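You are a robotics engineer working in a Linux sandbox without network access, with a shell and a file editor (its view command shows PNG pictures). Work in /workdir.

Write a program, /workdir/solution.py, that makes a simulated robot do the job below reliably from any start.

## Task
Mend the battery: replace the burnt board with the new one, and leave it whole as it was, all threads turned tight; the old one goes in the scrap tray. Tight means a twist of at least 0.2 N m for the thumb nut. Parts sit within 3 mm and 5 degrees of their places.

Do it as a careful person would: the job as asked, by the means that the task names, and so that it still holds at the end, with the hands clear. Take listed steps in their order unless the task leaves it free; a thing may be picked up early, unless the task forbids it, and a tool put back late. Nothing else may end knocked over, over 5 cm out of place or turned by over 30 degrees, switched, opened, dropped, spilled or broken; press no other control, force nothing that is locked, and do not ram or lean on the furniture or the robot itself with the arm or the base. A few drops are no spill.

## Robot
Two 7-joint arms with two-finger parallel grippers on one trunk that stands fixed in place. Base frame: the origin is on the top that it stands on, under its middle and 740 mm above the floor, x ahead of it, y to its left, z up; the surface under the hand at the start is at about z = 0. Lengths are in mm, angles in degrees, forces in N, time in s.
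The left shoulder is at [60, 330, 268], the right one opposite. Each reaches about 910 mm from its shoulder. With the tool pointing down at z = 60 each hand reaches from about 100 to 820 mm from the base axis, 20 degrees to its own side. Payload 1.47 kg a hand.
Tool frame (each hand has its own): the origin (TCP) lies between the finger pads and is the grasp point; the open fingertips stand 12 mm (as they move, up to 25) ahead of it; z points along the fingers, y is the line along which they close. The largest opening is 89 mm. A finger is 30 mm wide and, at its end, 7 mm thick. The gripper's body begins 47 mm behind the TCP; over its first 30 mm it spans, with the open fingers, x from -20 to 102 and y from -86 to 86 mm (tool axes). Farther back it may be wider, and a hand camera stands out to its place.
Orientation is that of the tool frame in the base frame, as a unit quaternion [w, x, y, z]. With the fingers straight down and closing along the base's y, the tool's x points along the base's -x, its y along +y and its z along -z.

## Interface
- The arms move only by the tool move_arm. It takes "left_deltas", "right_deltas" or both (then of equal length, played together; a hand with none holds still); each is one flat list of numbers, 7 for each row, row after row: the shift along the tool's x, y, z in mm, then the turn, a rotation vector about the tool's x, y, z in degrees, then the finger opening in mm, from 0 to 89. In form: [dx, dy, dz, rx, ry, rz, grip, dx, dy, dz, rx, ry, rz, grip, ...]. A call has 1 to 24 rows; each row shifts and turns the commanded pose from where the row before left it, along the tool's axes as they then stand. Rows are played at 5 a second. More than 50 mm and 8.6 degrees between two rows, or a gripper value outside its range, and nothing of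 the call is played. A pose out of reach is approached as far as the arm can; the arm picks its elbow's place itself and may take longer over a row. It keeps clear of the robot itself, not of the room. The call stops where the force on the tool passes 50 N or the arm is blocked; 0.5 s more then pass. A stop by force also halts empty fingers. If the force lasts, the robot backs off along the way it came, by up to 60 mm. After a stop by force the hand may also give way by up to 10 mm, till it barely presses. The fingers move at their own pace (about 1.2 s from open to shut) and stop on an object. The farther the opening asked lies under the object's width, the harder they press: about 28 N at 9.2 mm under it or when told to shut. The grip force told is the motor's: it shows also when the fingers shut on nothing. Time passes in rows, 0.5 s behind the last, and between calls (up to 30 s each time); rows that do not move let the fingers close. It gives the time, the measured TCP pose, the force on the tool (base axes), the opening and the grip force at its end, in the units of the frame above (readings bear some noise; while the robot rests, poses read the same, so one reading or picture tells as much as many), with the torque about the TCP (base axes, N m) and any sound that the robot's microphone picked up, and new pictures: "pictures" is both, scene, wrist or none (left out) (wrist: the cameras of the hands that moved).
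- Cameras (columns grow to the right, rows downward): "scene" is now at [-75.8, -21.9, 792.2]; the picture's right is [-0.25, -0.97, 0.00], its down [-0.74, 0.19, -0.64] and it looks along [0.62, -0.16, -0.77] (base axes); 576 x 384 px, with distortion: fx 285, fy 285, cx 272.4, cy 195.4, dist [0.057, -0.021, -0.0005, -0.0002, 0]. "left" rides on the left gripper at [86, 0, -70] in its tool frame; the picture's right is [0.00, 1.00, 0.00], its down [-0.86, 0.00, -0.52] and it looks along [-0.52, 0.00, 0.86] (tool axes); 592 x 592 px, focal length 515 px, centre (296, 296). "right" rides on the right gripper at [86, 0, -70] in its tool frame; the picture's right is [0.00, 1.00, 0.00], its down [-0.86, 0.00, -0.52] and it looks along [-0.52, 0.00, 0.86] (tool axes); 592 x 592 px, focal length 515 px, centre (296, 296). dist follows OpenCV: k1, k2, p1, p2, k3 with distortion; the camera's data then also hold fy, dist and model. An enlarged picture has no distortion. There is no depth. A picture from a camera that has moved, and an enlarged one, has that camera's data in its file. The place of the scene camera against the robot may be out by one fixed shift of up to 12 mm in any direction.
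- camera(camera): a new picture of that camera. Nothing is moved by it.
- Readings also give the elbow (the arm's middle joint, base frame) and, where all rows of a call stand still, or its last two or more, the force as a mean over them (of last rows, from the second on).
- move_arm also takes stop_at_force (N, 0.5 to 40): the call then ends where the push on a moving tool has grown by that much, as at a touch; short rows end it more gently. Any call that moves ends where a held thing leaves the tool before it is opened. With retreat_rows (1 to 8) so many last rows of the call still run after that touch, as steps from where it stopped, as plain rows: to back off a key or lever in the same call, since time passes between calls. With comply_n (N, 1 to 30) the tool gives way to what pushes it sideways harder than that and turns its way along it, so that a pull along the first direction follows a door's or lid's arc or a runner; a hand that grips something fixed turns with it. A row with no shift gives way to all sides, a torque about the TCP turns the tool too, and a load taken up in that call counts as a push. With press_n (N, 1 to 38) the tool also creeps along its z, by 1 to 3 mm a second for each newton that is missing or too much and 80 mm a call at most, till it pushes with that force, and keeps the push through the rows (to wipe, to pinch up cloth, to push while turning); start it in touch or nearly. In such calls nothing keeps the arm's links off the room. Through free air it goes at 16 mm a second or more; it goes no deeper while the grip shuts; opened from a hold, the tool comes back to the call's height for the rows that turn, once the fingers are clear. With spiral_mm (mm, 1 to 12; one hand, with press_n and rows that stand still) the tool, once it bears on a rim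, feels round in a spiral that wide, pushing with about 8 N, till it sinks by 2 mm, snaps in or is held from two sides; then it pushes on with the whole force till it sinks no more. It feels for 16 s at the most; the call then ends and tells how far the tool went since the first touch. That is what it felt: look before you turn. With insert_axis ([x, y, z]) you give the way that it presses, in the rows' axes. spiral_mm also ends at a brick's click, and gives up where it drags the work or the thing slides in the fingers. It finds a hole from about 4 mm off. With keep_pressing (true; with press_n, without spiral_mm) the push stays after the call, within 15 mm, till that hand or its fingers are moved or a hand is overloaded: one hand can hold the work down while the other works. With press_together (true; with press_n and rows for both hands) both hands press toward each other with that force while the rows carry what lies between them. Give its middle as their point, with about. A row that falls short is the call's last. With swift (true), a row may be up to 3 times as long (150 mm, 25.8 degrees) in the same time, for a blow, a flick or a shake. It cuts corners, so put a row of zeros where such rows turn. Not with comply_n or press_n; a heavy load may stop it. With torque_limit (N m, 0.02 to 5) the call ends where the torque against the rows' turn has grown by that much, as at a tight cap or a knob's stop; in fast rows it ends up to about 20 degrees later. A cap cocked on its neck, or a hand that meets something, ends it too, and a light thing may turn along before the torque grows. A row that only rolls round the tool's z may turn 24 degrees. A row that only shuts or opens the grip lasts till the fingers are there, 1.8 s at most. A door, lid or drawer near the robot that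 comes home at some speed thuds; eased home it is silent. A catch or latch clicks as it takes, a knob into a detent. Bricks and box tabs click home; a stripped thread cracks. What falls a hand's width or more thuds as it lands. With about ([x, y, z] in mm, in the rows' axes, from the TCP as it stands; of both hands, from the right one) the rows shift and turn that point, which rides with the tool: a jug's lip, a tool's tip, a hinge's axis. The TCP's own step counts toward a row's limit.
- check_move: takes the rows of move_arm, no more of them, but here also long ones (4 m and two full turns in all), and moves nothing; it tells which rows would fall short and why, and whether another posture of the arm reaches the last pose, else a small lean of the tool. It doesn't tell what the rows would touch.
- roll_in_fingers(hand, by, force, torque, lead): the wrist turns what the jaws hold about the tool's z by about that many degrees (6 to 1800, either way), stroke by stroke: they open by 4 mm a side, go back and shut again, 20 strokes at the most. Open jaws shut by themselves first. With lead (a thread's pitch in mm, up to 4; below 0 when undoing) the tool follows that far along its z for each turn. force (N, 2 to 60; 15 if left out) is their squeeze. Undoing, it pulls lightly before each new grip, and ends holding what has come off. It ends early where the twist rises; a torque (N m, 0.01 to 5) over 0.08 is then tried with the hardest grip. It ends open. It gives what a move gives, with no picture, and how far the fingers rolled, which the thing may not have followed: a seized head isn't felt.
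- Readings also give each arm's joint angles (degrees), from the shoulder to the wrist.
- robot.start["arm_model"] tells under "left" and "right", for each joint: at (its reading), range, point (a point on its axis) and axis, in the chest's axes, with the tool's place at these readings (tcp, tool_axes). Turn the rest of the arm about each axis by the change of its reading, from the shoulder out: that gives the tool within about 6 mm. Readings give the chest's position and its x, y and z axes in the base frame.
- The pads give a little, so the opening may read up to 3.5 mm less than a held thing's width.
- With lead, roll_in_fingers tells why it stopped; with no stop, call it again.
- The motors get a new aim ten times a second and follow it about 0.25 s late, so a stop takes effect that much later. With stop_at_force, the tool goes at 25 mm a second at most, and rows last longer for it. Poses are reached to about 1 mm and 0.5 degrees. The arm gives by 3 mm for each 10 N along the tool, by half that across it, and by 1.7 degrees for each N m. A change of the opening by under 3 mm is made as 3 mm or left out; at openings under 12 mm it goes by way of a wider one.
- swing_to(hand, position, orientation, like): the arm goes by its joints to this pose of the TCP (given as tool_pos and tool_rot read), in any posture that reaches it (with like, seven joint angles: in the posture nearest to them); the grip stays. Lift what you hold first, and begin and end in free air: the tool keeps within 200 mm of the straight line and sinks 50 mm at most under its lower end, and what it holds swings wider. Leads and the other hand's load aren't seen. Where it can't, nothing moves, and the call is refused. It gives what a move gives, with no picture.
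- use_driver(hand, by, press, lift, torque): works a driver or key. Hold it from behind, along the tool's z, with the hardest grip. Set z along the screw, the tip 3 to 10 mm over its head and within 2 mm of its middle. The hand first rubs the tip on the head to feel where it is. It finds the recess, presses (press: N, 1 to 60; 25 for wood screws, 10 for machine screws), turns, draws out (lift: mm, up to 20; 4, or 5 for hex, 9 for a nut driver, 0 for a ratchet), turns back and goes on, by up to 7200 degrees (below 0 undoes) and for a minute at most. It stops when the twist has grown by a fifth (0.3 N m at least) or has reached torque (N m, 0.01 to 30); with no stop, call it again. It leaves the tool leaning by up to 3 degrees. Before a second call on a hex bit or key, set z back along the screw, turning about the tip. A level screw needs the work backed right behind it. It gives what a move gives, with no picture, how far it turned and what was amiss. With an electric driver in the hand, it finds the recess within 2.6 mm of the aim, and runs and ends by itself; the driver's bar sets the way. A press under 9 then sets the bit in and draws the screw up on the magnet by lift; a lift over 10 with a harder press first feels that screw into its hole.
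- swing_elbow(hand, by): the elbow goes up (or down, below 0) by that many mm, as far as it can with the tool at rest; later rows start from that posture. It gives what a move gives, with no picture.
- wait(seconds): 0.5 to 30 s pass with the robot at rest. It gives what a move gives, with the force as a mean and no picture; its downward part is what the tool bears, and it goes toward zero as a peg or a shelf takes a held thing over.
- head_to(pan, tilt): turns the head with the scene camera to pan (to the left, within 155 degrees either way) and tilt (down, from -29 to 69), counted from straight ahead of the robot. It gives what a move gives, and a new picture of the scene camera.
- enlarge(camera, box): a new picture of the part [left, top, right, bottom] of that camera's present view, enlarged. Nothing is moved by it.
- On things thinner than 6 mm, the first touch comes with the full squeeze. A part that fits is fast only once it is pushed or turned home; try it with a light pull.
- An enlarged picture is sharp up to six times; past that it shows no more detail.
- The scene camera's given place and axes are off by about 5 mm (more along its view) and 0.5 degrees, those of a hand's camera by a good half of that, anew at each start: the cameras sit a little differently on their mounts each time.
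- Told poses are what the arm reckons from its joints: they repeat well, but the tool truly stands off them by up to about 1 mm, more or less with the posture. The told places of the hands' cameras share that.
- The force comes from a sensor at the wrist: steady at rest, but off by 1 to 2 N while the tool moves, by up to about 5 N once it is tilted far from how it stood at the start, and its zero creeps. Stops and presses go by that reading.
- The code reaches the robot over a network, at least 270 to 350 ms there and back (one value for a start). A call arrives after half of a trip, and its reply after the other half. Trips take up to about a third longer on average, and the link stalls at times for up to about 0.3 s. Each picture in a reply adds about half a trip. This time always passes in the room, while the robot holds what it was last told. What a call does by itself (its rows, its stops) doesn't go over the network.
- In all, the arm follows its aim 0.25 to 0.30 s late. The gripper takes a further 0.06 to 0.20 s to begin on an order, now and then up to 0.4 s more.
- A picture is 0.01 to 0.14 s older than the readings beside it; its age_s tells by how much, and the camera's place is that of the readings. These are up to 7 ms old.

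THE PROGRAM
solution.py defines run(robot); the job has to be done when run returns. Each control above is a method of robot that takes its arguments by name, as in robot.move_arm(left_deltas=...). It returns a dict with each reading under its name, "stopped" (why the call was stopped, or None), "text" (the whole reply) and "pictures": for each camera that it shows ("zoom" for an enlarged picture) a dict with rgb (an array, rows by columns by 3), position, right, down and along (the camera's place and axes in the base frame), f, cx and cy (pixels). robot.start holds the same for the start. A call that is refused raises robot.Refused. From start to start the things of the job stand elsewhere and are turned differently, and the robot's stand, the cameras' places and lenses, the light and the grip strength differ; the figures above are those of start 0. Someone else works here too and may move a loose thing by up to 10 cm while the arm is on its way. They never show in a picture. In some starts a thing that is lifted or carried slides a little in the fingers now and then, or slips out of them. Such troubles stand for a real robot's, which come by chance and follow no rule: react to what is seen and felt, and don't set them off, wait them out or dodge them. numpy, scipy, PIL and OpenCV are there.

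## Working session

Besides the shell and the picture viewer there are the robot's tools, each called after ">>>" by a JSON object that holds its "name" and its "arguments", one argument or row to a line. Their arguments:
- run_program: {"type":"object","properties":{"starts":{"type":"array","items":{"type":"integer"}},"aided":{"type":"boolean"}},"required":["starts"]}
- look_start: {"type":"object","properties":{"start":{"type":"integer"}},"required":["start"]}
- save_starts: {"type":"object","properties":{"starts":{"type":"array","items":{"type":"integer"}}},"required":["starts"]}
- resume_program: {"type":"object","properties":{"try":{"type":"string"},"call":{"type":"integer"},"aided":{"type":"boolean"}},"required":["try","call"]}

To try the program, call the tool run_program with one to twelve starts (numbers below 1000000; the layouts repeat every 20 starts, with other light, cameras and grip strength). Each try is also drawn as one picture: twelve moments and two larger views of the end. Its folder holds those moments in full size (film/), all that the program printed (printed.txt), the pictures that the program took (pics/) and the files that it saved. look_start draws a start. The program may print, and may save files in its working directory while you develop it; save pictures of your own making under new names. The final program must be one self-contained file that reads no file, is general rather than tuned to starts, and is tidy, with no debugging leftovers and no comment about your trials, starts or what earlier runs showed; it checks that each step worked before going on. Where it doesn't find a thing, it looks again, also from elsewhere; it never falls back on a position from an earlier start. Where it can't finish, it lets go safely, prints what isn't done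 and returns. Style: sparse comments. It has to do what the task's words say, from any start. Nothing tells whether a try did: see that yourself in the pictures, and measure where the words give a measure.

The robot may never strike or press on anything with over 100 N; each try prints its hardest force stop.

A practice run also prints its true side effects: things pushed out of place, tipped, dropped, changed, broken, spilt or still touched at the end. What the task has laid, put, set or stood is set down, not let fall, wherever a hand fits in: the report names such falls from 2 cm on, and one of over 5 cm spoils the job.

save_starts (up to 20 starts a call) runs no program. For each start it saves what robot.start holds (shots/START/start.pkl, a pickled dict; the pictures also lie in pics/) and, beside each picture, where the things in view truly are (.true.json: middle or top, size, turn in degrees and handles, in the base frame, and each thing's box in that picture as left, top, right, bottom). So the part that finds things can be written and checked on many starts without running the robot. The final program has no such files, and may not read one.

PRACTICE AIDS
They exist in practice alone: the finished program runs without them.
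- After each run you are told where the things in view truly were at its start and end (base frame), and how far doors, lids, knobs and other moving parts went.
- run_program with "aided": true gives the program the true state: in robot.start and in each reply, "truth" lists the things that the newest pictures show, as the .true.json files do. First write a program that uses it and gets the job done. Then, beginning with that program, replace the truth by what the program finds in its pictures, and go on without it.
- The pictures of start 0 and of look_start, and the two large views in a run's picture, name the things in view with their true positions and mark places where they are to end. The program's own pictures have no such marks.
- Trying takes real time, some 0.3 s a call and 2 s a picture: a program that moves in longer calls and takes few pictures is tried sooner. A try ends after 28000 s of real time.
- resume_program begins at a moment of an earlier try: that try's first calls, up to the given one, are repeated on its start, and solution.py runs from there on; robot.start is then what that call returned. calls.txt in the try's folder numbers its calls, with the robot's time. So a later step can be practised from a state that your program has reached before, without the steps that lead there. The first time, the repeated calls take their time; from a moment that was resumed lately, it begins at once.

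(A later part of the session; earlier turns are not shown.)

```bash
cd /workdir; ls; ls dev; ls runs | tail -20; wc -l dev/*.py
```

```text
__pycache__
dev
pics
runs
shots
solution.py
start0
tmp
a_geom.py
b_arm.py
brief.sh
build.sh
c_view.py
d_shapes.py
e_bench.py
elbow.py
f_handle.py
fake.py
g_job.py
lib0.py
mc.py
mont.py
nutset.py
odd.sh
ortho.py
p1.py
p10.py
p11.py
p2.py
p3.py
p4.py
p5.py
p6.py
p7.py
p8.py
p9.py
rect.py
show.sh
spy.py
sub.py
swivel.py
t_leaf.py
t_leaf2.py
t_nut.py
table.py
trayset.py
vt.py
x_drop.py
x_flip.py
x_norecheck.py
x_short.py
x_state.py
x_tilt.py
x_undo.py
047_start385
047_start386
047_start387
047_start388
047_start389
048_start347
049_start347
050_start390
050_start391
050_start392
050_start393
050_start394
050_start395
050_start396
050_start397
050_start398
050_start399
050_start420
050_start421
051_start393
   122 dev/a_geom.py
   192 dev/b_arm.py
   107 dev/c_view.py
   231 dev/d_shapes.py
   294 dev/e_bench.py
    24 dev/elbow.py
   464 dev/f_handle.py
    32 dev/fake.py
   352 dev/g_job.py
    82 dev/lib0.py
    34 dev/mc.py
    11 dev/mont.py
    60 dev/nutset.py
    23 dev/ortho.py
    18 dev/p1.py
    34 dev/p10.py
    17 dev/p11.py
    18 dev/p2.py
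    32 dev/p3.py
    17 dev/p4.py
    22 dev/p5.py
    43 dev/p6.py
    63 dev/p7.py
    41 dev/p8.py
    24 dev/p9.py
    20 dev/rect.py
    32 dev/spy.py
     5 dev/sub.py
    13 dev/swivel.py
    11 dev/t_leaf.py
    12 dev/t_leaf2.py
    15 dev/t_nut.py
    13 dev/table.py
    49 dev/trayset.py
    47 dev/vt.py
    43 dev/x_drop.py
    21 dev/x_flip.py
    11 dev/x_norecheck.py
     4 dev/x_short.py
    15 dev/x_state.py
    32 dev/x_tilt.py
    22 dev/x_undo.py
  2722 total
```

```bash
cd /workdir; cat dev/e_bench.py
```

```text
# ---------------------------------------------------------------- the bench and what is on it

class Grip(namedtuple("Grip", "cost pose width opening tipped", defaults=[None])):
    """A tool pose in a thing's frame. To turn a fallen thing over, it is set down in the pose `tipped`."""

    @property
    def release(self):
        return self if self.tipped is None else self._replace(pose=self.tipped, tipped=None)


def nut_grip(cost, T, release_lean=None):
    return Grip(cost, T, 25.2, 36.0, None if release_lean is None else grip_pose(0, 1.0, release_lean))


NUT_GRIPS = [nut_grip(0, grip_pose(turn, 2.5)) for turn in range(0, 360, 30)]
HATCH_GRIPS = [Grip(0, grip_pose(turn, 6), 11.9, 28.0) for turn in (0, 180)]
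SPARE_HATCH_GRIPS = [Grip(cost + lean / 15, grip_pose(turn + half, height, lean), width, width + 10)
                     for turn, height, width, cost in ((0, 6, 11.9, 0), (0, 12, 11.9, 1), (90, 6, 49.8, 1))
                     for half in (0, 180) for lean in (0, 20, 40)]
BOARD_GRIPS = [Grip(max(lean / 15, -lean / 8) + cost, grip_pose(turn, 4, lean), width, width + 7)
               for turn, width, cost in ((0, 18.0, 0), (180, 18.0, 0), (90, 29.0, 2), (270, 29.0, 2))
               for lean in (0, -15, 15, -25, 25, 35, 45, 57)]


@cache
def hand(opening):
    """Points on the gripper's linkage, its camera and the wrist, in the tool's frame."""
    sides = np.array((-1, 1))
    return np.vstack([lattice((-20, 20), sides * (20 + opening / 2), [-25]),
                      lattice((-20, 20), sides * (36 + 0.44 * opening), [-36]),
                      lattice((-20, 20), sides * (53 + 0.37 * opening), (-47, -77)),
                      lattice((50, 75, 102), (-35, 0, 35), (-47, -80, -110))]
                     + [circle(0, 0, 48, z, 8)[0] for z in range(-77, -300, -40)])


def laden_hand(load, grip):
    fingers = lattice((-FINGER_HALF, FINGER_HALF), (-60, -30, 0, 30, 60), [TIP])
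    return np.vstack([hand(WIDE), fingers] + ([apply(inv(grip.pose), load.hull)] if load else []))


CELL = 10.0
GROUND = lattice(np.arange(-300, 1200, CELL), np.arange(-900, 900, CELL), [0]).reshape(150, 180, 3)


def on_ground(values, points):
    cells = (points - GROUND[0, 0])[..., :2] / CELL
    return ndimage.map_coordinates(np.float32(values), np.moveaxis(cells, -1, 0), order=1)


# A lie is one way in which a thing can rest. Its grips take a thing to its place, or, if it has fallen
# over, tip it a step toward the first lie. The spare grips only fetch it out of a tight corner.
Lie = namedtuple("Lie", "shape grips held_shape spare_grips", defaults=[(), None, ()])
LEANING_GRIPS = [nut_grip(lean / 15, grip_pose(turn, 2, lean)) for turn in range(0, 360, 30) for lean in (20, 40)]
NUT_LIES = (
    Lie(NUT, NUT_GRIPS, HELD_NUT, NUT_GRIPS + LEANING_GRIPS),
    Lie(UPTURNED_NUT, [nut_grip(0, grip_pose(turn, 1.8, 57, -2.4), -25) for turn in range(0, 360, 30)],
        spare_grips=NUT_GRIPS + LEANING_GRIPS),
    Lie(STANDING_NUT, [nut_grip(0, grip_pose(0, 2, 35), -20), nut_grip(0.5, grip_pose(180, 4, 0, 5), 50),
                       nut_grip(1, grip_pose(180, 2.5, -20, 3), 30)],
        spare_grips=[Grip(abs(lean) / 20, pose(2 * X) @ grip_pose(turn, 3, lean), width, width + 11)
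                     for turn, width in ((0, 25.2), (180, 25.2), (90, 14.5), (270, 14.5))
                     for lean in (0, -20, 20, 40)]),
)


def on_its_back(shape, length, width, height, tip):
    """The lie of an upturned plate. It is taken by the edges near one end, and tipped over the other."""
    grips = [grip_pose(turn, 3, 57, 19 - length / 2) for turn in (0, 180)]
    tipped = pose(-length / 2 * X, tip * Y) @ pose((-length / 2, 0, -height)) @ grips[0]
    return Lie(shape, [Grip(0, T, width, width + 10, tipped) for T in grips],
               spare_grips=[Grip(abs(lean) / 20, grip_pose(turn, 3, lean), width, width + 10)
                            for turn in (0, 180) for lean in (0, -20, 20, 40)])


class Thing:
    """Something on the bench. Its bulk is made up of blocks, each given as x, length, width and height."""

    def __init__(self, name, size, *lies, blocks=None):
        self.name, self.lies, self.lie = name, lies, lies[0]
        self.half = np.array(size) / 2
        self.blocks = np.array(blocks or [(0, *size)])
        self.hull = lattice(np.linspace(-1, 1, 5), (-1, 0, 1), (0, 2)) * self.half
        self.pose = None
        self.fitters = []  # the arms that may handle it in the pack
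        self.failures = []  # tool poses at which it wasn't got

    @property
    def shape(self):
        return self.lie.shape

    @property
    def fallen(self):
        return self.lie is not self.lies[0]

    def distance(self, points):
        halves = self.blocks[:, 1:] / 2
        excess = abs(apply(inv(self.pose), points)[..., None, :] - self.blocks[:, :1] * X - halves * Z) - halves
        return (norm(np.maximum(excess, 0)) + np.minimum(excess.max(-1), 0)).min(-1)

    def adopt(self, T, lie=None):
        """Take a measured pose; of the poses that look alike, the one nearest to the last."""
        self.lie = lie or self.lies[0]
        symmetry = self.shape.symmetry
        if not symmetry:
            T = T @ pose(turn=(0, 0, -yaw_of(T)))
        elif self.pose is not None:
            T = T @ pose(turn=(0, 0, round(wrap(yaw_of(self.pose) - yaw_of(T)) / symmetry) * symmetry))
        self.pose = T


class Leaflet(Thing):
    def __init__(self, *args):
        super().__init__(*args)
        self.hull[:, 1] = np.maximum(self.hull[:, 1], self.hull[:, 2] * LEAFLET_SLOPE - self.half[1])

    def distance(self, points):
        x, y, z = np.moveaxis(apply(inv(self.pose), points), -1, 0)
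        front = (z * LEAFLET_SLOPE - self.half[1] - y) / np.hypot(1, LEAFLET_SLOPE)
        return np.max([front, abs(x) - self.half[0], y - self.half[1], z - 2 * self.half[2]], axis=0) - 10


class Goal(namedtuple("Goal", "cost base local")):
    """A place for a thing, in the frame of its base; without a base it is on the bench."""

    @property
    def pose(self):
        return self.base.pose @ self.local if self.base else self.local


class Bench:
    def __init__(self, arms):
        self.arms = arms
        self.pack = Thing("pack", (262, 92, STUD_TOP), Lie(CLOSED_PACK), blocks=[
            (0, 262, 92, PACK_TOP), (BAY_X, 160, 24, STUD_TOP), (0, 280, 116, 26), (0, 316, 114, 8)])
        self.tray = Thing("scrap tray", (160, 110, 30), Lie(TRAY))
        self.leaflet = Leaflet("leaflet", (420, 193, 265), Lie(LEAFLET))
        self.hatch = Thing("hatch", (170, 76, 21), Lie(HATCH, HATCH_GRIPS, HATCH, SPARE_HATCH_GRIPS),
                           on_its_back(UPTURNED_HATCH, 170, 76, 19, 130), blocks=[(0, 170, 76, 4), (0, 54, 20, 21)])
        self.nuts = [Thing("thumb nut", (26, 26, 15), *NUT_LIES) for _ in STUDS_X]
        self.studs = dict(zip(self.nuts, STUDS_X))
        upturned = on_its_back(UPTURNED_BOARD, 96, 52, 15, 114)
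        self.old = Thing("burnt board", (96, 52, 16), Lie(BURNT_BOARD, BOARD_GRIPS, BOARD), upturned)
        self.new = Thing("new board", (96, 52, 16), Lie(NEW_BOARD, BOARD_GRIPS, BOARD), upturned)
        self.plates = [self.hatch, self.old, self.new]
        self.things = [self.pack, self.tray, self.leaflet] + self.plates + self.nuts
        self.free = np.zeros(GROUND.shape[:2], bool)
        self.extent = ~self.free
        self.back = np.inf
        self.headroom = 12.0  # kept when crossing over things; it grows with each bump

    def map(self, views):
        """Note the bare mat, its extent, and its back edge, where the bench's frame stands."""
        self.free |= evidence(views, "green", GROUND) > 0.8
        parts = ndimage.label(ndimage.binary_opening(self.free))[0]
        mat = np.isin(parts, parts[(self.pack.distance(GROUND) < 120) & (parts > 0)])
        outline = cv2.convexHull(np.int32(np.argwhere(mat.T)))
        self.extent = ndimage.binary_dilation(cv2.fillConvexPoly(np.uint8(mat), outline, 1), iterations=4)
        self.back = apply(inv(self.pack.pose), GROUND[mat])[:, 1].max()

    def could_hold(self, thing, points):
        return (on_ground(self.extent, points) > 0.5) & (self.to_robot(points) > thing.half[1] - 40)

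    def likely_yaws(self, thing):
        """The leaflet faces the front of the bench; other things may lie any way round."""
        return (yaw_of(self.pack.pose) - 50, yaw_of(self.pack.pose) + 50) if thing is self.leaflet else None

    def to_back(self, points):
        return self.back - apply(inv(self.pack.pose), points)[..., 1]

    def to_things(self, points, without=None):
        return np.min([t.distance(points) for t in self.things if t is not without and t.pose is not None], axis=0)

    def to_robot(self, points):
        posts = [np.zeros(2)] + [arm.shoulder[:2] for arm in self.arms]
        return np.min([norm(points[..., :2] - post) - 65 for post in posts], axis=0)

    def room(self, points, without=None):
        return min(points[..., 2].min(), self.to_things(points, without).min(), self.to_back(points).min())

    def over_pack(self, points):
        return (abs(apply(inv(self.pack.pose), points)[..., :2]) < (135, 50)).all(-1)

    def levels(self, thing):
        """Heights at which a thing may have come to rest."""
        if thing in self.nuts:
            return [0.0, PACK_TOP, HATCH_TOP, STUD_TOP]
        return [0.0, BOARD_SEAT, PACK_TOP, STUD_TOP] if thing in self.plates else [0.0]

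    def has_level(self, thing, z, points):
        """Where a thing may rest at this height."""
        place = abs(apply(inv(self.pack.pose @ pose(BAY_X * X)), points)[..., :2])
        if z == BOARD_SEAT:
            return (place < (55, 32)).all(-1)
        if thing in self.nuts and z == STUD_TOP:
            return norm(place - (STUDS_X[1] - BAY_X, 0)) < 9
        if thing in self.nuts and z >= PACK_TOP:
            return self.over_pack(points) & ((place < self.hatch.half[:2]).all(-1) == (z == HATCH_TOP))
        return self.over_pack(points) == (z >= PACK_TOP)

    def level_under(self, thing):
        """Height of the surface that a thing lies on."""
        p = thing.pose[:3, 3]
        if thing is not self.tray and self.tray.distance(at_height(thing.pose, 15)[:3, 3]) < -5:
            return TRAY_FLOOR
        levels = [z for z in self.levels(thing) if self.has_level(thing, z, p)]
        return min(levels, key=lambda z: abs(z - p[2]), default=0)

    def on_stud(self, thing):
        x, y, _ = apply(inv(self.pack.pose), thing.pose[:3, 3])
        return not thing.fallen and np.hypot(x - self.studs.get(thing, np.inf), y) < 4

    def in_tray(self, thing):
        points = apply(inv(self.tray.pose) @ thing.pose, thing.hull)
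        return (abs(points) < (*self.tray.half[:2], TRAY_FLOOR + 2 * thing.half[2] + 4)).all()

    def lies_aside(self, thing):
        points = apply(thing.pose, thing.hull)
        return (not thing.fallen and points[:, 2].max() < 2 * thing.half[2] + 2
                and self.to_things(points, thing).min() > 20)

    def unmistakable(self, thing, view):
        """The view without the other things that show this one's colours."""
        if thing in self.nuts:
            view = view.without_label(apply(self.pack.pose, LABEL))
            boards = [board for board in (self.old, self.new) if not self.over_pack(board.pose[:3, 3])]
            others = self.nuts + boards + [self.leaflet]
        else:
            others = {self.old: [self.new], self.new: [self.old], self.hatch: [self.leaflet]}.get(thing, [])
        for other in others:
            if other is not thing and other.pose is not None:
                view = view.behind(apply(other.pose, other.hull))
        return view

    def spots(self, thing, count=400):
        """Bare places on the mat for a thing; the roomy ones near the pack cost least."""
        spare = np.min([self.to_things(GROUND + 5 * Z, thing), self.to_robot(GROUND) - 10,
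                        CELL * ndimage.distance_transform_edt(self.free) + 5], axis=0)
        cells = GROUND[::2, ::2][spare[::2, ::2] > thing.half[1] + 15]
        found, wanted = [], 100 if thing.fallen else 50
        distances = norm(cells - self.pack.pose[:3, 3]) + thing.fallen * norm(cells - thing.pose[:3, 3])
        for yaw in yaw_of(self.pack.pose) + np.arange(0, 360, 30 if thing.shape.symmetry else 90):
            least = on_ground(spare, cells[:, None] + apply(flat(0, 0, 0, yaw), thing.hull)).min(1)
            costs = distances / 150 + np.maximum(0, wanted - least) / 25
            found += [(cost, p, yaw) for cost, p in zip(costs[least > 15], cells[least > 15])]
        return [Goal(cost, None, flat(*p, yaw)) for cost, p, yaw in sorted(found, key=by_cost)[:count]]

    def occupied(self, thing, T, view):
        points = apply(T, lattice(np.linspace(-1, 1, 9), np.linspace(-1, 1, 5), [0]) * (thing.half + 10))
        return (evidence([view], "green", points) < -0.5).sum() > 4

    def block(self, T):
        self.free &= norm(GROUND - T[:3, 3]) > 30

    def strain(self, arm, T, thing=None, opening=AJAR):
        """How awkward a tool pose is for the arm; infinite where it is out of the question."""
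        stretch, roll = arm.stretch(T), abs(arm.roll(T))
        if not REACH[0] < stretch < REACH[1] or roll > 168:
            return np.inf
        body = apply(T, hand(opening))
        room = self.room(body, thing)
        to_mast = norm(np.linspace(arm.shoulder, backed(T, WRIST_BACK)[:3, 3], 20)[:, :2]).min()
        if room < 3 or to_mast < 70:
            return np.inf
        return (max(0, 190 - stretch, stretch - 610) + max(0, roll - 130) + 2 * max(0, 25 - room)
                + max(0, 30 - self.to_robot(body).min()) + max(0, 130 - to_mast)) / 15

    def cramp(self, thing, grip):
        """How likely the open fingers are to land on something next to the thing."""
        T = thing.pose @ grip.pose
        faces = np.outer((-1, 1), np.add((0, 10), grip.opening / 2)).ravel()
        fingers = apply(T, lattice((-FINGER_HALF, FINGER_HALF), faces, (0, TIP)))
        gap = min(other.distance(fingers).min() for other in self.things
                  if other is not thing and other.pose is not None and other.distance(thing.pose[:3, 3] + Z) > 0)
        return max(0, 5 - gap) + 6 * (gap < 0) + 4 * sum(sum(apart(T, failure)) < 20 for failure in thing.failures)

    def routes(self, arm, start, roll, goal, load=None, grip=None):
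        """Ways from start to goal that keep the hand and its load off everything known, the lowest first."""
        body = laden_hand(load, grip)
        margin = min(20, *[self.room(apply(T, body), load) - 1 for T in (start, goal)])
        least = min(REACH[0], arm.stretch(start) - 5)
        low, high = sorted((start[2, 3], goal[2, 3]))
        for z in sorted({max(low, z) for z in (min(high, 150), 150, 210, 270, 350, high)}):
            above = [at_height(T, max(z, T[2, 3])) for T in (start, goal)]
            for bend in (0.5, 0, 1):
                stations = [above[0]] + arm.sweep(above[0], roll, above[1], bend) + [goal]
                poses = through(start, stations) or [goal]
                points = np.array([apply(T, body) for T in poses])
                crossing = np.array([apply(T, body) for T in through(above[0], stations[1:-1], 20) or [goal]])
                if (all(least < arm.stretch(T) < REACH[1] for T in poses) and self.room(points, load) > margin
                        and self.room(crossing, load) > self.headroom
                        and (not load or self.to_robot(points[:, -len(load.hull):]).min() > 5)):
                    yield stations
```

```bash
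cd /workdir; cat dev/f_handle.py
```

```text
# ---------------------------------------------------------------- handling

HOVER, LIFT = 70.0, 55.0
TRIES = 12
LEVEL, LOOSE, ASKEW = (6, 6, 0.3, 0.1, 0.1, 6), (6, 6, 4, 4, 4, 6), (10, 10, 10, 12, 12, 10)
ON_STUD = (0.5, 0.5, 4, 0.1, 0.1, 1)
IN_FINGERS = (4, 1, 3, 1, 5, 1)  # along and about the axes of the tool
CHANGE_COST, RELAY_COST = 1.0, 6.0
NUDGES = [np.zeros(3)] + [radius * np.array([np.cos(angle), np.sin(angle), 0]) for radius in (1.4, 2.7)
                          for angle in np.radians((0, 180, 60, 240, 120, 300))]
Way = namedtuple("Way", "cost arm grip goal goals")


def askew(thing, T, view):
    """Poses with one edge propped up that take about the same place in the view as the level pose T."""
    ray = view.camera[:3, 3] - T[:3, 3]
    for (axis, arm), angle in itertools.product(((X, thing.half[1]), (Y, thing.half[0])), (12, -12, 25, -25, 42, -42)):
        rise = arm * abs(np.sin(np.radians(angle)))
        yield pose(ray * rise / ray[2]) @ T @ pose(turn=axis * angle)


class Handler:
    """Finds, takes, carries and sets down the loose things."""

    def __init__(self, robot):
        self.robot = robot
        self.arms = [Arm(robot, "left"), Arm(robot, "right")]
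        self.bench = Bench(self.arms)
        self.workers, self.active, self.bumps = self.arms, None, 0
        self.pack_by_arm = {}  # each arm reckons the pack's place a little differently

    # ---- moving

    def travel(self, arm, goal, onward=()):
        """Go to a pose from which the arm can also follow the onward stations. Returns whether it went."""
        arm.lift_elbow()
        routes = self.bench.routes(arm, arm.aim, arm.present_roll(), goal, arm.held, arm.grip)
        for stations in itertools.islice(routes, 0, 8, 2):
            if arm.can_follow(stations + list(onward)):
                try:
                    arm.follow(stations)
                except Bump as bump:
                    self.keep_higher(bump)
                    return self.travel(arm, goal, onward)
                return True
        return self.sidestep(arm) and self.travel(arm, goal, onward)

    def keep_higher(self, bump):
        log("   BUMP")  # dbg
        self.bumps += 1
        self.bench.headroom = min(60, self.bench.headroom + 25)
        if self.bumps > 5:
            raise Trouble(bump)

    def step(self, arm, T, onward):
        """Go straight to a pose close by, if there is room and a way on from it. Returns whether it went."""
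        body = apply(T, laden_hand(arm.held, arm.grip))
        free = (np.isfinite(self.bench.strain(arm, T, arm.held)) and self.bench.room(body, arm.held) > 3
                and arm.can_follow([T, onward]))
        if free:
            arm.follow([T])
        return free

    def sidestep(self, arm):
        """Get out from under a part of the robot that bars the way up. Returns whether it had to, and did."""
        rise = 160 - arm.aim[2, 3]
        if rise < 10 or arm.can_follow([raised(arm.aim, rise / 2), raised(arm.aim, rise)]):
            return False
        log("   SIDESTEP")  # dbg
        places = [pose(shift) @ arm.aim for shift in circle(0, 0, 40, 0, 8)[0]]
        places.sort(key=lambda T: -self.bench.to_robot(backed(T, WRIST_BACK)[:3, 3]))
        return any(self.step(arm, T, raised(T, rise)) for T in places)

    def use(self, arm):
        """Take the other arm out of this one's way."""
        if arm is self.active:
            return
        for idle in self.workers:
            if idle is not arm:
                self.park(idle)
        self.active = arm
        self.bench.pack.pose = self.pack_by_arm.get(arm, self.bench.pack.pose)

    def park(self, arm):
        for bearing in (50, 30, 10, -15, -40):
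            place = apply(flat(*arm.shoulder, arm.sign * bearing), (250, 0, 310))
            if self.travel(arm, arm.posed(place, np.clip(arm.present_roll(), -140, 140))):
                arm.lift_elbow()
                return
        raise Trouble(f"the {arm.side} arm can't be taken out of the way")

    def stand_clear(self, arm):
        """Lift the hand over all things and draw it in, unturned, to where it has room to roll."""
        top, out = at_height(arm.aim, max(arm.aim[2, 3], 370)), (arm.aim[:3, 3] - arm.shoulder) * (X + Y)
        stations = [top, pose(-unit(out) * max(0, norm(out) - 430)) @ top]
        if arm.can_follow(stations):
            arm.follow(stations)
        else:
            self.park(arm)

    # ---- looking

    def overview(self, point):
        x, y = point[:2]
        reply = self.robot.head_to(pan=float(np.degrees(np.arctan2(y, x + 90))),
                                   tilt=float(min(68, np.degrees(np.arctan2(780, np.hypot(x + 90, y))))))
        return View(reply["pictures"]["scene"])

    def look_round(self, arm):
        """Pictures to all sides from high up."""
        self.stand_clear(arm)
        p, views = arm.aim[:3, 3], []
        for roll in np.array((135, 45, -45, -135)) * np.sign(arm.present_roll() or 1):
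            stations = arm.sweep(arm.aim, arm.present_roll(), arm.posed(p, roll), 0)
            if arm.can_follow(stations):
                arm.follow(stations)
                views.append(self.past_load(arm, arm.look()))
        return views

    def past_load(self, arm, view):
        return view.behind(apply(arm.held.pose, arm.held.hull)) if arm.held else view

    def sightings(self, thing, view, radius, levels):
        """What may be the thing near its last place in a hand camera's view, as (quality, pose, lie)."""
        bench, found, places = self.bench, [], []
        view = bench.unmistakable(thing, view)
        clear = view.under(apply(bench.pack.pose, PACK_ROOF), apply(bench.pack.pose, BAY_MOUTH))

        def measure(lie, start, play, doubt):
            T, agree = fit(lie.shape, [clear], start, play, (16, 10, 6, 4, 3))
            log("   sight", thing.name, [l is lie for l in thing.lies].index(True), show(start), show(T), "%.2f %.2f" % (agree, likeness(lie.shape, [view], T)))  # dbg
            if apply(T, thing.hull)[:, 2].min() > -3:
                found.append((agree - doubt - 1.5 * max(0, 0.55 - likeness(lie.shape, [view], T)), T, lie))

        for z in levels:
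            rough, like = search(thing.lies[0].shape, [view], thing.pose[:2, 3], radius, z, max(2.5, radius / 60),
                                 partial(bench.has_level, thing, z))
            if like > 0.25 and bench.has_level(thing, z, rough[:3, 3]):
                places.append(rough)
        for rough, lie in itertools.product(places, thing.lies):
            starts = [rough]
            if thing in bench.nuts:
                starts = [search(lie.shape, [view], rough[:2, 3], 14, rough[2, 3], 1.0, yaws=(yaw, yaw + 60))[0]
                          for yaw in range(0, max(lie.shape.symmetry, 1), 60)]
            for start in starts:
                measure(lie, start, LEVEL, 0)
                measure(lie, start, LOOSE, 0.15)
        if thing in bench.nuts:
            measure(thing.lies[0], bench.pack.pose @ pose((bench.studs[thing], 0, HATCH_TOP + 2)), ON_STUD, -0.1)
        if thing is bench.tray:  # unless its ends show, it is where it was
            measure(thing.lie, thing.pose, LEVEL, -0.02)
        if thing in bench.plates:
            if tilt_of(thing.pose) > 4:
                measure(thing.lie, thing.pose, LOOSE, 0)
            if not any(quality > 0.84 for quality, _, _ in found):
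                for rough, lie in itertools.product(places, thing.lies):
                    for start in askew(thing, rough, view):
                        measure(lie, start, ASKEW, 0.1)
        return found

    def accept(self, thing, sightings, least=0.55):
        quality, T, lie = max(sightings, key=itemgetter(0), default=(0, None, None))
        log("   seen", thing.name, "%.2f" % quality, T is not None and show(T), [l is lie for l in thing.lies + (lie,)].index(True))  # dbg
        if quality > least:
            thing.adopt(T, lie)
        return quality > least

    def sight(self, thing, view):
        """Measure a thing that is about where it was. Returns whether it was seen."""
        return self.accept(thing, self.sightings(thing, view, 45, [self.bench.level_under(thing)]))

    def spot(self, thing, views, least=0.55):
        """Place a thing roughly, anywhere on the bench. Returns whether it was seen."""
        views, pack = [self.bench.unmistakable(thing, view) for view in views], self.bench.pack
        if thing in self.bench.nuts:  # the pack has yellow marks
            views = [view.behind(apply(pack.pose, pack.hull)) for view in views]
        shape, step = thing.lies[0].shape, min(8.0, max(4.0, thing.half[1] / 6))
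        within, yaws = partial(self.bench.could_hold, thing), self.bench.likely_yaws(thing)
        T, like = max((search(shape, some, (420, 0), 640, 0.0, step, within, yaws)
                       for some in [views] + [[view] for view in views[:-1] if shape.rims]), key=itemgetter(1))
        log("   spot", thing.name, "%.2f" % like, show(T))  # dbg
        if like > least:
            thing.adopt(T)
        return like > least

    def seek(self, thing):
        """Look for a thing from above its last place. Returns whether it was seen."""
        arm, found, levels = self.active, [], self.bench.levels(thing)
        for z, turn in ((240, 0), (240, 120), (240, -120), (380, 0), (380, 120)):
            roll = np.clip(wrap(arm.present_roll() + turn), -140, 140)
            if self.travel(arm, arm.posed([*thing.pose[:2, 3], z], roll)) or not turn:
                found += self.sightings(thing, self.past_load(arm, arm.look()), 220, levels)
                if self.accept(thing, found, 0.75):
                    return True
        return self.accept(thing, found)

    def find(self, thing):
        """Look for a thing that has been moved or has fallen: from above, then from everywhere."""
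        arm = self.active
        arm.follow([raised(arm.aim, 40)])
        if not arm.held:
            arm.opening = WIDE
        if self.seek(thing):
            return
        views = [self.overview(thing.pose[:3, 3])]
        if not (self.spot(thing, views, 0.45) and self.seek(thing)):
            views = [view for worker in self.workers for view in self.look_round(worker)] + views
            if not self.spot(thing, views, 0.45):
                raise Missing(thing)
            self.seek(thing)

    def check_pack(self, view, shape=PACK):
        T, agree = fit(shape, [view], self.bench.pack.pose, (0.7, 0.7, 0.2, 0.05, 0.05, 0.3), (7, 4, 3))
        log("   pack", show(T), "%.2f" % agree)  # dbg
        if agree > 0.6:
            self.adopt_pack(view.arm, T)

    def adopt_pack(self, arm, T):
        self.bench.pack.pose = self.pack_by_arm[arm] = flat(*T[:2, 3], 0, yaw_of(T))

    def check_grip(self, arm, view):
        """Measure how the held thing sits in the fingers."""
        thing, view = arm.held, copy.copy(view)
        if thing.fallen:
            return
        view.gap = max(view.gap, 2 * thing.half[1] + 10) if not thing.shape.symmetry else view.gap
        frame = flat(0, 0, 0, yaw_of(arm.grip.pose))
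        shape, found = thing.lie.held_shape, []
        shape = Shape(0, [], moved(shape.rims, inv(frame)), [apply(inv(frame), bump) for bump in shape.bumps])
        for slide in ((0, 0, 0), (4, 0, 0), (-4, 0, 0), (0, 0, -4), (0, -8, 0), (0, 8, 0)):
            start = arm.tool @ pose((slide[0], 0, -slide[2])) @ inv(arm.grip.pose) @ frame @ pose(turn=(0, slide[1], 0))
            found.append(fit(shape, [view], start, IN_FINGERS, (16, 10, 6, 4, 3)))
            if found[-1][1] > 0.82:
                break
        T, agree = max(found, key=lambda f: f[1])
        log("   in hand", thing.name, (inv(frame) @ arm.grip.pose @ inv(arm.tool) @ T)[:3, 3], turn_of(inv(frame) @ arm.grip.pose @ inv(arm.tool) @ T), "%.2f" % agree, len(found), show(T @ inv(frame)))  # dbg
        if agree > 0.5:
            thing.pose = T @ inv(frame)
            arm.grip = arm.grip._replace(pose=inv(thing.pose) @ arm.tool)

    # ---- planning

    def effort(self, arm, thing, grip, place):
        T = place @ grip.pose
        strain = self.bench.strain(arm, T, thing, grip.opening)
        return strain if np.isinf(strain) else max(strain, self.bench.strain(arm, backed(T, HOVER), thing))

    def ranked(self, arm, thing, grip, goals, keep):
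        """The goals that are easiest with this grip, as (cost, goal)."""
        best = []
        for goal in sorted(goals, key=by_cost):
            if len(best) == keep and goal.cost >= best[-1][0]:
                break
            cost = goal.cost + self.effort(arm, thing, grip, goal.pose)
            if np.isfinite(cost):
                best = sorted(best + [(cost, goal)], key=by_cost)[:keep]
        return best

    def change_cost(self, arm):
        return 0.0 if arm is self.active else CHANGE_COST

    def holds(self, thing, grips, in_pack):
        return [(grip.cost + self.change_cost(arm), arm, grip)
                for arm in (thing.fitters if in_pack else self.workers) for grip in grips]

    def ways(self, thing, grips, goals):
        pack, ways = self.bench.pack, []
        in_pack = pack.distance(thing.pose[:3, 3]) < 0 or any(goal.base is pack for goal in goals)
        for cost, arm, grip in self.holds(thing, grips, in_pack):
            cost += self.effort(arm, thing, grip, thing.pose)
            if np.isfinite(cost):
                cost += self.bench.cramp(thing, grip)
                ways += [Way(cost + more, arm, grip, goal, goals)
                         for more, goal in self.ranked(arm, thing, grip.release, goals, 2)]
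        return sorted(ways, key=by_cost)

    def handy(self, thing, spot):
        """Whether the thing, once upright at this spot, is easy to take again."""
        return any(self.effort(arm, thing, grip, spot.pose) < 1
                   for arm in self.workers for grip in thing.lies[0].grips[::3])

    def stopovers(self, thing, grips, goals):
        """Spots on the mat from which one of these grips brings the thing to one of the goals."""
        holds = self.holds(thing, grips, any(goal.base is self.bench.pack for goal in goals))
        ends = sorted(((cost + more, arm, grip) for cost, arm, grip in holds
                       for more, _ in self.ranked(arm, thing, grip.release, goals, 1)), key=by_cost)[:4]
        spots = [spot._replace(cost=spot.cost + RELAY_COST + min(
            (cost + self.effort(arm, thing, grip, spot.pose) for cost, arm, grip in ends), default=np.inf))
            for spot in self.bench.spots(thing)]
        return sorted((spot for spot in spots if np.isfinite(spot.cost)), key=by_cost)[:150]

    def choices(self, thing, goals):
        """The ways to try in turn: the easy direct ones, then the others and those with a stopover."""
        grips = thing.lie.grips
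        if thing.fallen:
            goals = [spot for spot in self.bench.spots(thing, 800) if self.handy(thing, spot)]
        ways = self.ways(thing, grips, goals)
        easy = [way for way in ways if way.cost < RELAY_COST + 2]
        yield easy
        relays = self.ways(thing, thing.lie.spare_grips or grips, self.stopovers(thing, grips, goals))
        yield sorted(ways[len(easy):] + relays, key=by_cost)

    def approach(self, thing, goals):
        """Choose a way that the arm can follow to its end, and go above the thing."""
        for ways in self.choices(thing, goals):
            for arm in dict.fromkeys(way.arm for way in ways):
                for way in [way for way in ways if way.arm is arm][:20]:
                    if self.start_on(thing, way):
                        return way
        raise Trouble(f"no hand can bring the {thing.name} to its place")

    def course(self, thing, way):
        """The stations from the grasp to the goal, or None."""
        arm, first, last = way.arm, thing.pose @ way.grip.pose, way.goal.pose @ way.grip.release.pose
        lifted = raised(first, LIFT)
        carried = next(self.bench.routes(arm, lifted, arm.roll(first), backed(last, HOVER), thing, way.grip), None)
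        log("   way", thing.name, arm.side, "%.1f" % way.cost, "grip %.0f/%.0f" % (yaw_of(way.grip.pose), tilt_of(way.grip.pose) * np.sign(way.grip.pose[2, 0])), show(way.goal.pose), "rolls %.0f %.0f stretch %.0f %.0f" % (arm.roll(first), arm.roll(last), arm.stretch(first), arm.stretch(last)), "z", carried and int(carried[1][2, 3]))  # dbg
        return carried and [first, lifted, *carried, last]

    def start_on(self, thing, way):
        course = self.course(thing, way)
        if not course:
            return False
        self.use(way.arm)
        way.arm.opening = AJAR
        return self.travel(way.arm, backed(course[0], HOVER), course)

    # ---- taking and setting down

    def take(self, thing, goals):
        for _ in range(TRIES):
            way = self.approach(thing, goals)
            arm, grip, expected, lie = way.arm, way.grip, thing.pose, thing.lie
            seen = self.sight(thing, arm.look())
            shift, turn = apart(expected, thing.pose)
            course = seen and thing.lie is lie and self.course(thing, way)
            if not course or not arm.can_follow(course):
                thing.failures.append(expected @ grip.pose)
            elif shift < 15 and turn < 8:
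                break
            if not seen:
                raise Missing(thing)
        else:
            raise Missing(thing)
        T = thing.pose @ grip.pose
        arm.opening = grip.opening
        arm.settle(backed(T, 36))
        T = backed(arm.aim, -36)
        blocked = arm.feel(T, 4, 8)
        if not blocked:
            arm.fingers(max(0, grip.width - 12))
        if blocked or abs(arm.gap - grip.width) > 2.5:
            arm.fingers(grip.opening)
            arm.follow([backed(arm.aim, HOVER)])
            thing.failures.append(T)
            raise Missing(thing)
        arm.held, arm.grip = thing, grip
        if arm.feel(raised(T, 20), 4, 12):
            arm.feel(T)
            self.let_go(arm)
            thing.failures.append(T)
            raise Missing(thing)
        arm.follow([raised(T, LIFT)])
        arm.grip = grip.release
        return way

    def let_go(self, arm):
        arm.held = None
        arm.fingers(arm.grip.opening)
        arm.follow([backed(arm.aim, HOVER)])

    def bring_over(self, arm, goals):
        """Carry the held thing above the easiest goal, and measure both there."""
        thing, bench = arm.held, self.bench
        for _ in range(TRIES):
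            for _, goal in self.ranked(arm, thing, arm.grip, goals, 12):
                T = goal.pose @ arm.grip.pose
                if self.travel(arm, backed(T, HOVER), [T]):
                    break
            else:
                return None
            if goal.base is bench.tray:  # a step back brings the tray's near end into the picture
                self.step(arm, arm.aim @ pose(35 * X), raised(T, 30))
            view, expected = arm.look(), goal.pose
            self.check_grip(arm, view)
            view = self.past_load(arm, view)
            if goal.base is bench.pack:
                self.check_pack(view, OPEN_PACK if thing is bench.new else PACK)
            elif goal.base and not self.sight(goal.base, view):
                self.find(goal.base)
                continue
            elif not goal.base and bench.occupied(thing, goal.pose, view):
                log("   OCCUPIED", show(goal.pose))  # dbg
                goals = [other for other in goals if apart(other.pose, goal.pose)[0] > 50]
                continue
            if apart(expected, goal.pose)[0] < 10:
                return goal
        return None

    def put(self, arm, goals):
        """Set the held thing down at a goal. Returns whether it is seen to lie there."""
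        thing, goal = arm.held, self.bring_over(arm, goals)
        if goal is None:
            return False
        exact = goal.base is self.bench.pack
        for shift in NUDGES[:1] + NUDGES[:7 if exact else 1]:
            T = goal.pose @ pose(shift) @ arm.grip.pose
            gap = 30 if goal.base else 15
            arm.settle(raised(T, gap))
            arm.feel(raised(arm.aim, -gap - 3))
            height = thing.pose[2, 3] - goal.pose[2, 3]
            log("   put", thing.name, shift, "height %.2f" % height)  # dbg
            if height < (2.0 if exact else 10.0):
                break
            arm.follow([raised(T, 30)])
            self.check_grip(arm, arm.look())
        else:
            arm.follow([raised(arm.aim, 40)])
            self.bench.block(goal.pose)
            return False
        self.let_go(arm)
        if thing.fallen:
            self.find(thing)
            return False
        arm.fingers(AJAR)
        view = arm.look()
        if not self.sight(thing, view):
            self.find(thing)
        if exact:
            self.check_pack(view, OPEN_PACK if thing is self.bench.new else PACK)
            shift, turn = apart(goal.pose, thing.pose)
            return shift < 2.2 and turn < 2.5
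        if goal.base and not self.sight(goal.base, view):
            self.find(goal.base)
        return not goal.base or self.bench.in_tray(thing)

    def carry(self, thing, goals=None, setter=None):
        """Bring a thing to one of the goals, or else aside, whatever happens to it on the way.

        A nut that lands on its stud is left there, as the thread may hold it.
        """
        for _ in range(TRIES):
            arm = next((arm for arm in self.arms if arm.held is thing), None)
            if not arm and (self.bench.on_stud(thing) or not goals and self.bench.lies_aside(thing)):
                return
            try:
                targets = final = goals or self.bench.spots(thing)
                if not arm:
                    way = self.take(thing, final)
                    arm, targets = way.arm, way.goals
                if targets is not final:
                    self.put(arm, targets)
                elif (setter or self.put)(arm, targets):
                    return
                if arm.held and goals:
                    self.put(arm, self.bench.spots(thing))
            except Missing as missing:
                log("   MISSING", missing.thing.name)  # dbg
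                self.find(missing.thing)
            except Bump as bump:
                self.keep_higher(bump)
        raise Trouble(f"the {thing.name} doesn't stay in the fingers or doesn't go to its place")
```

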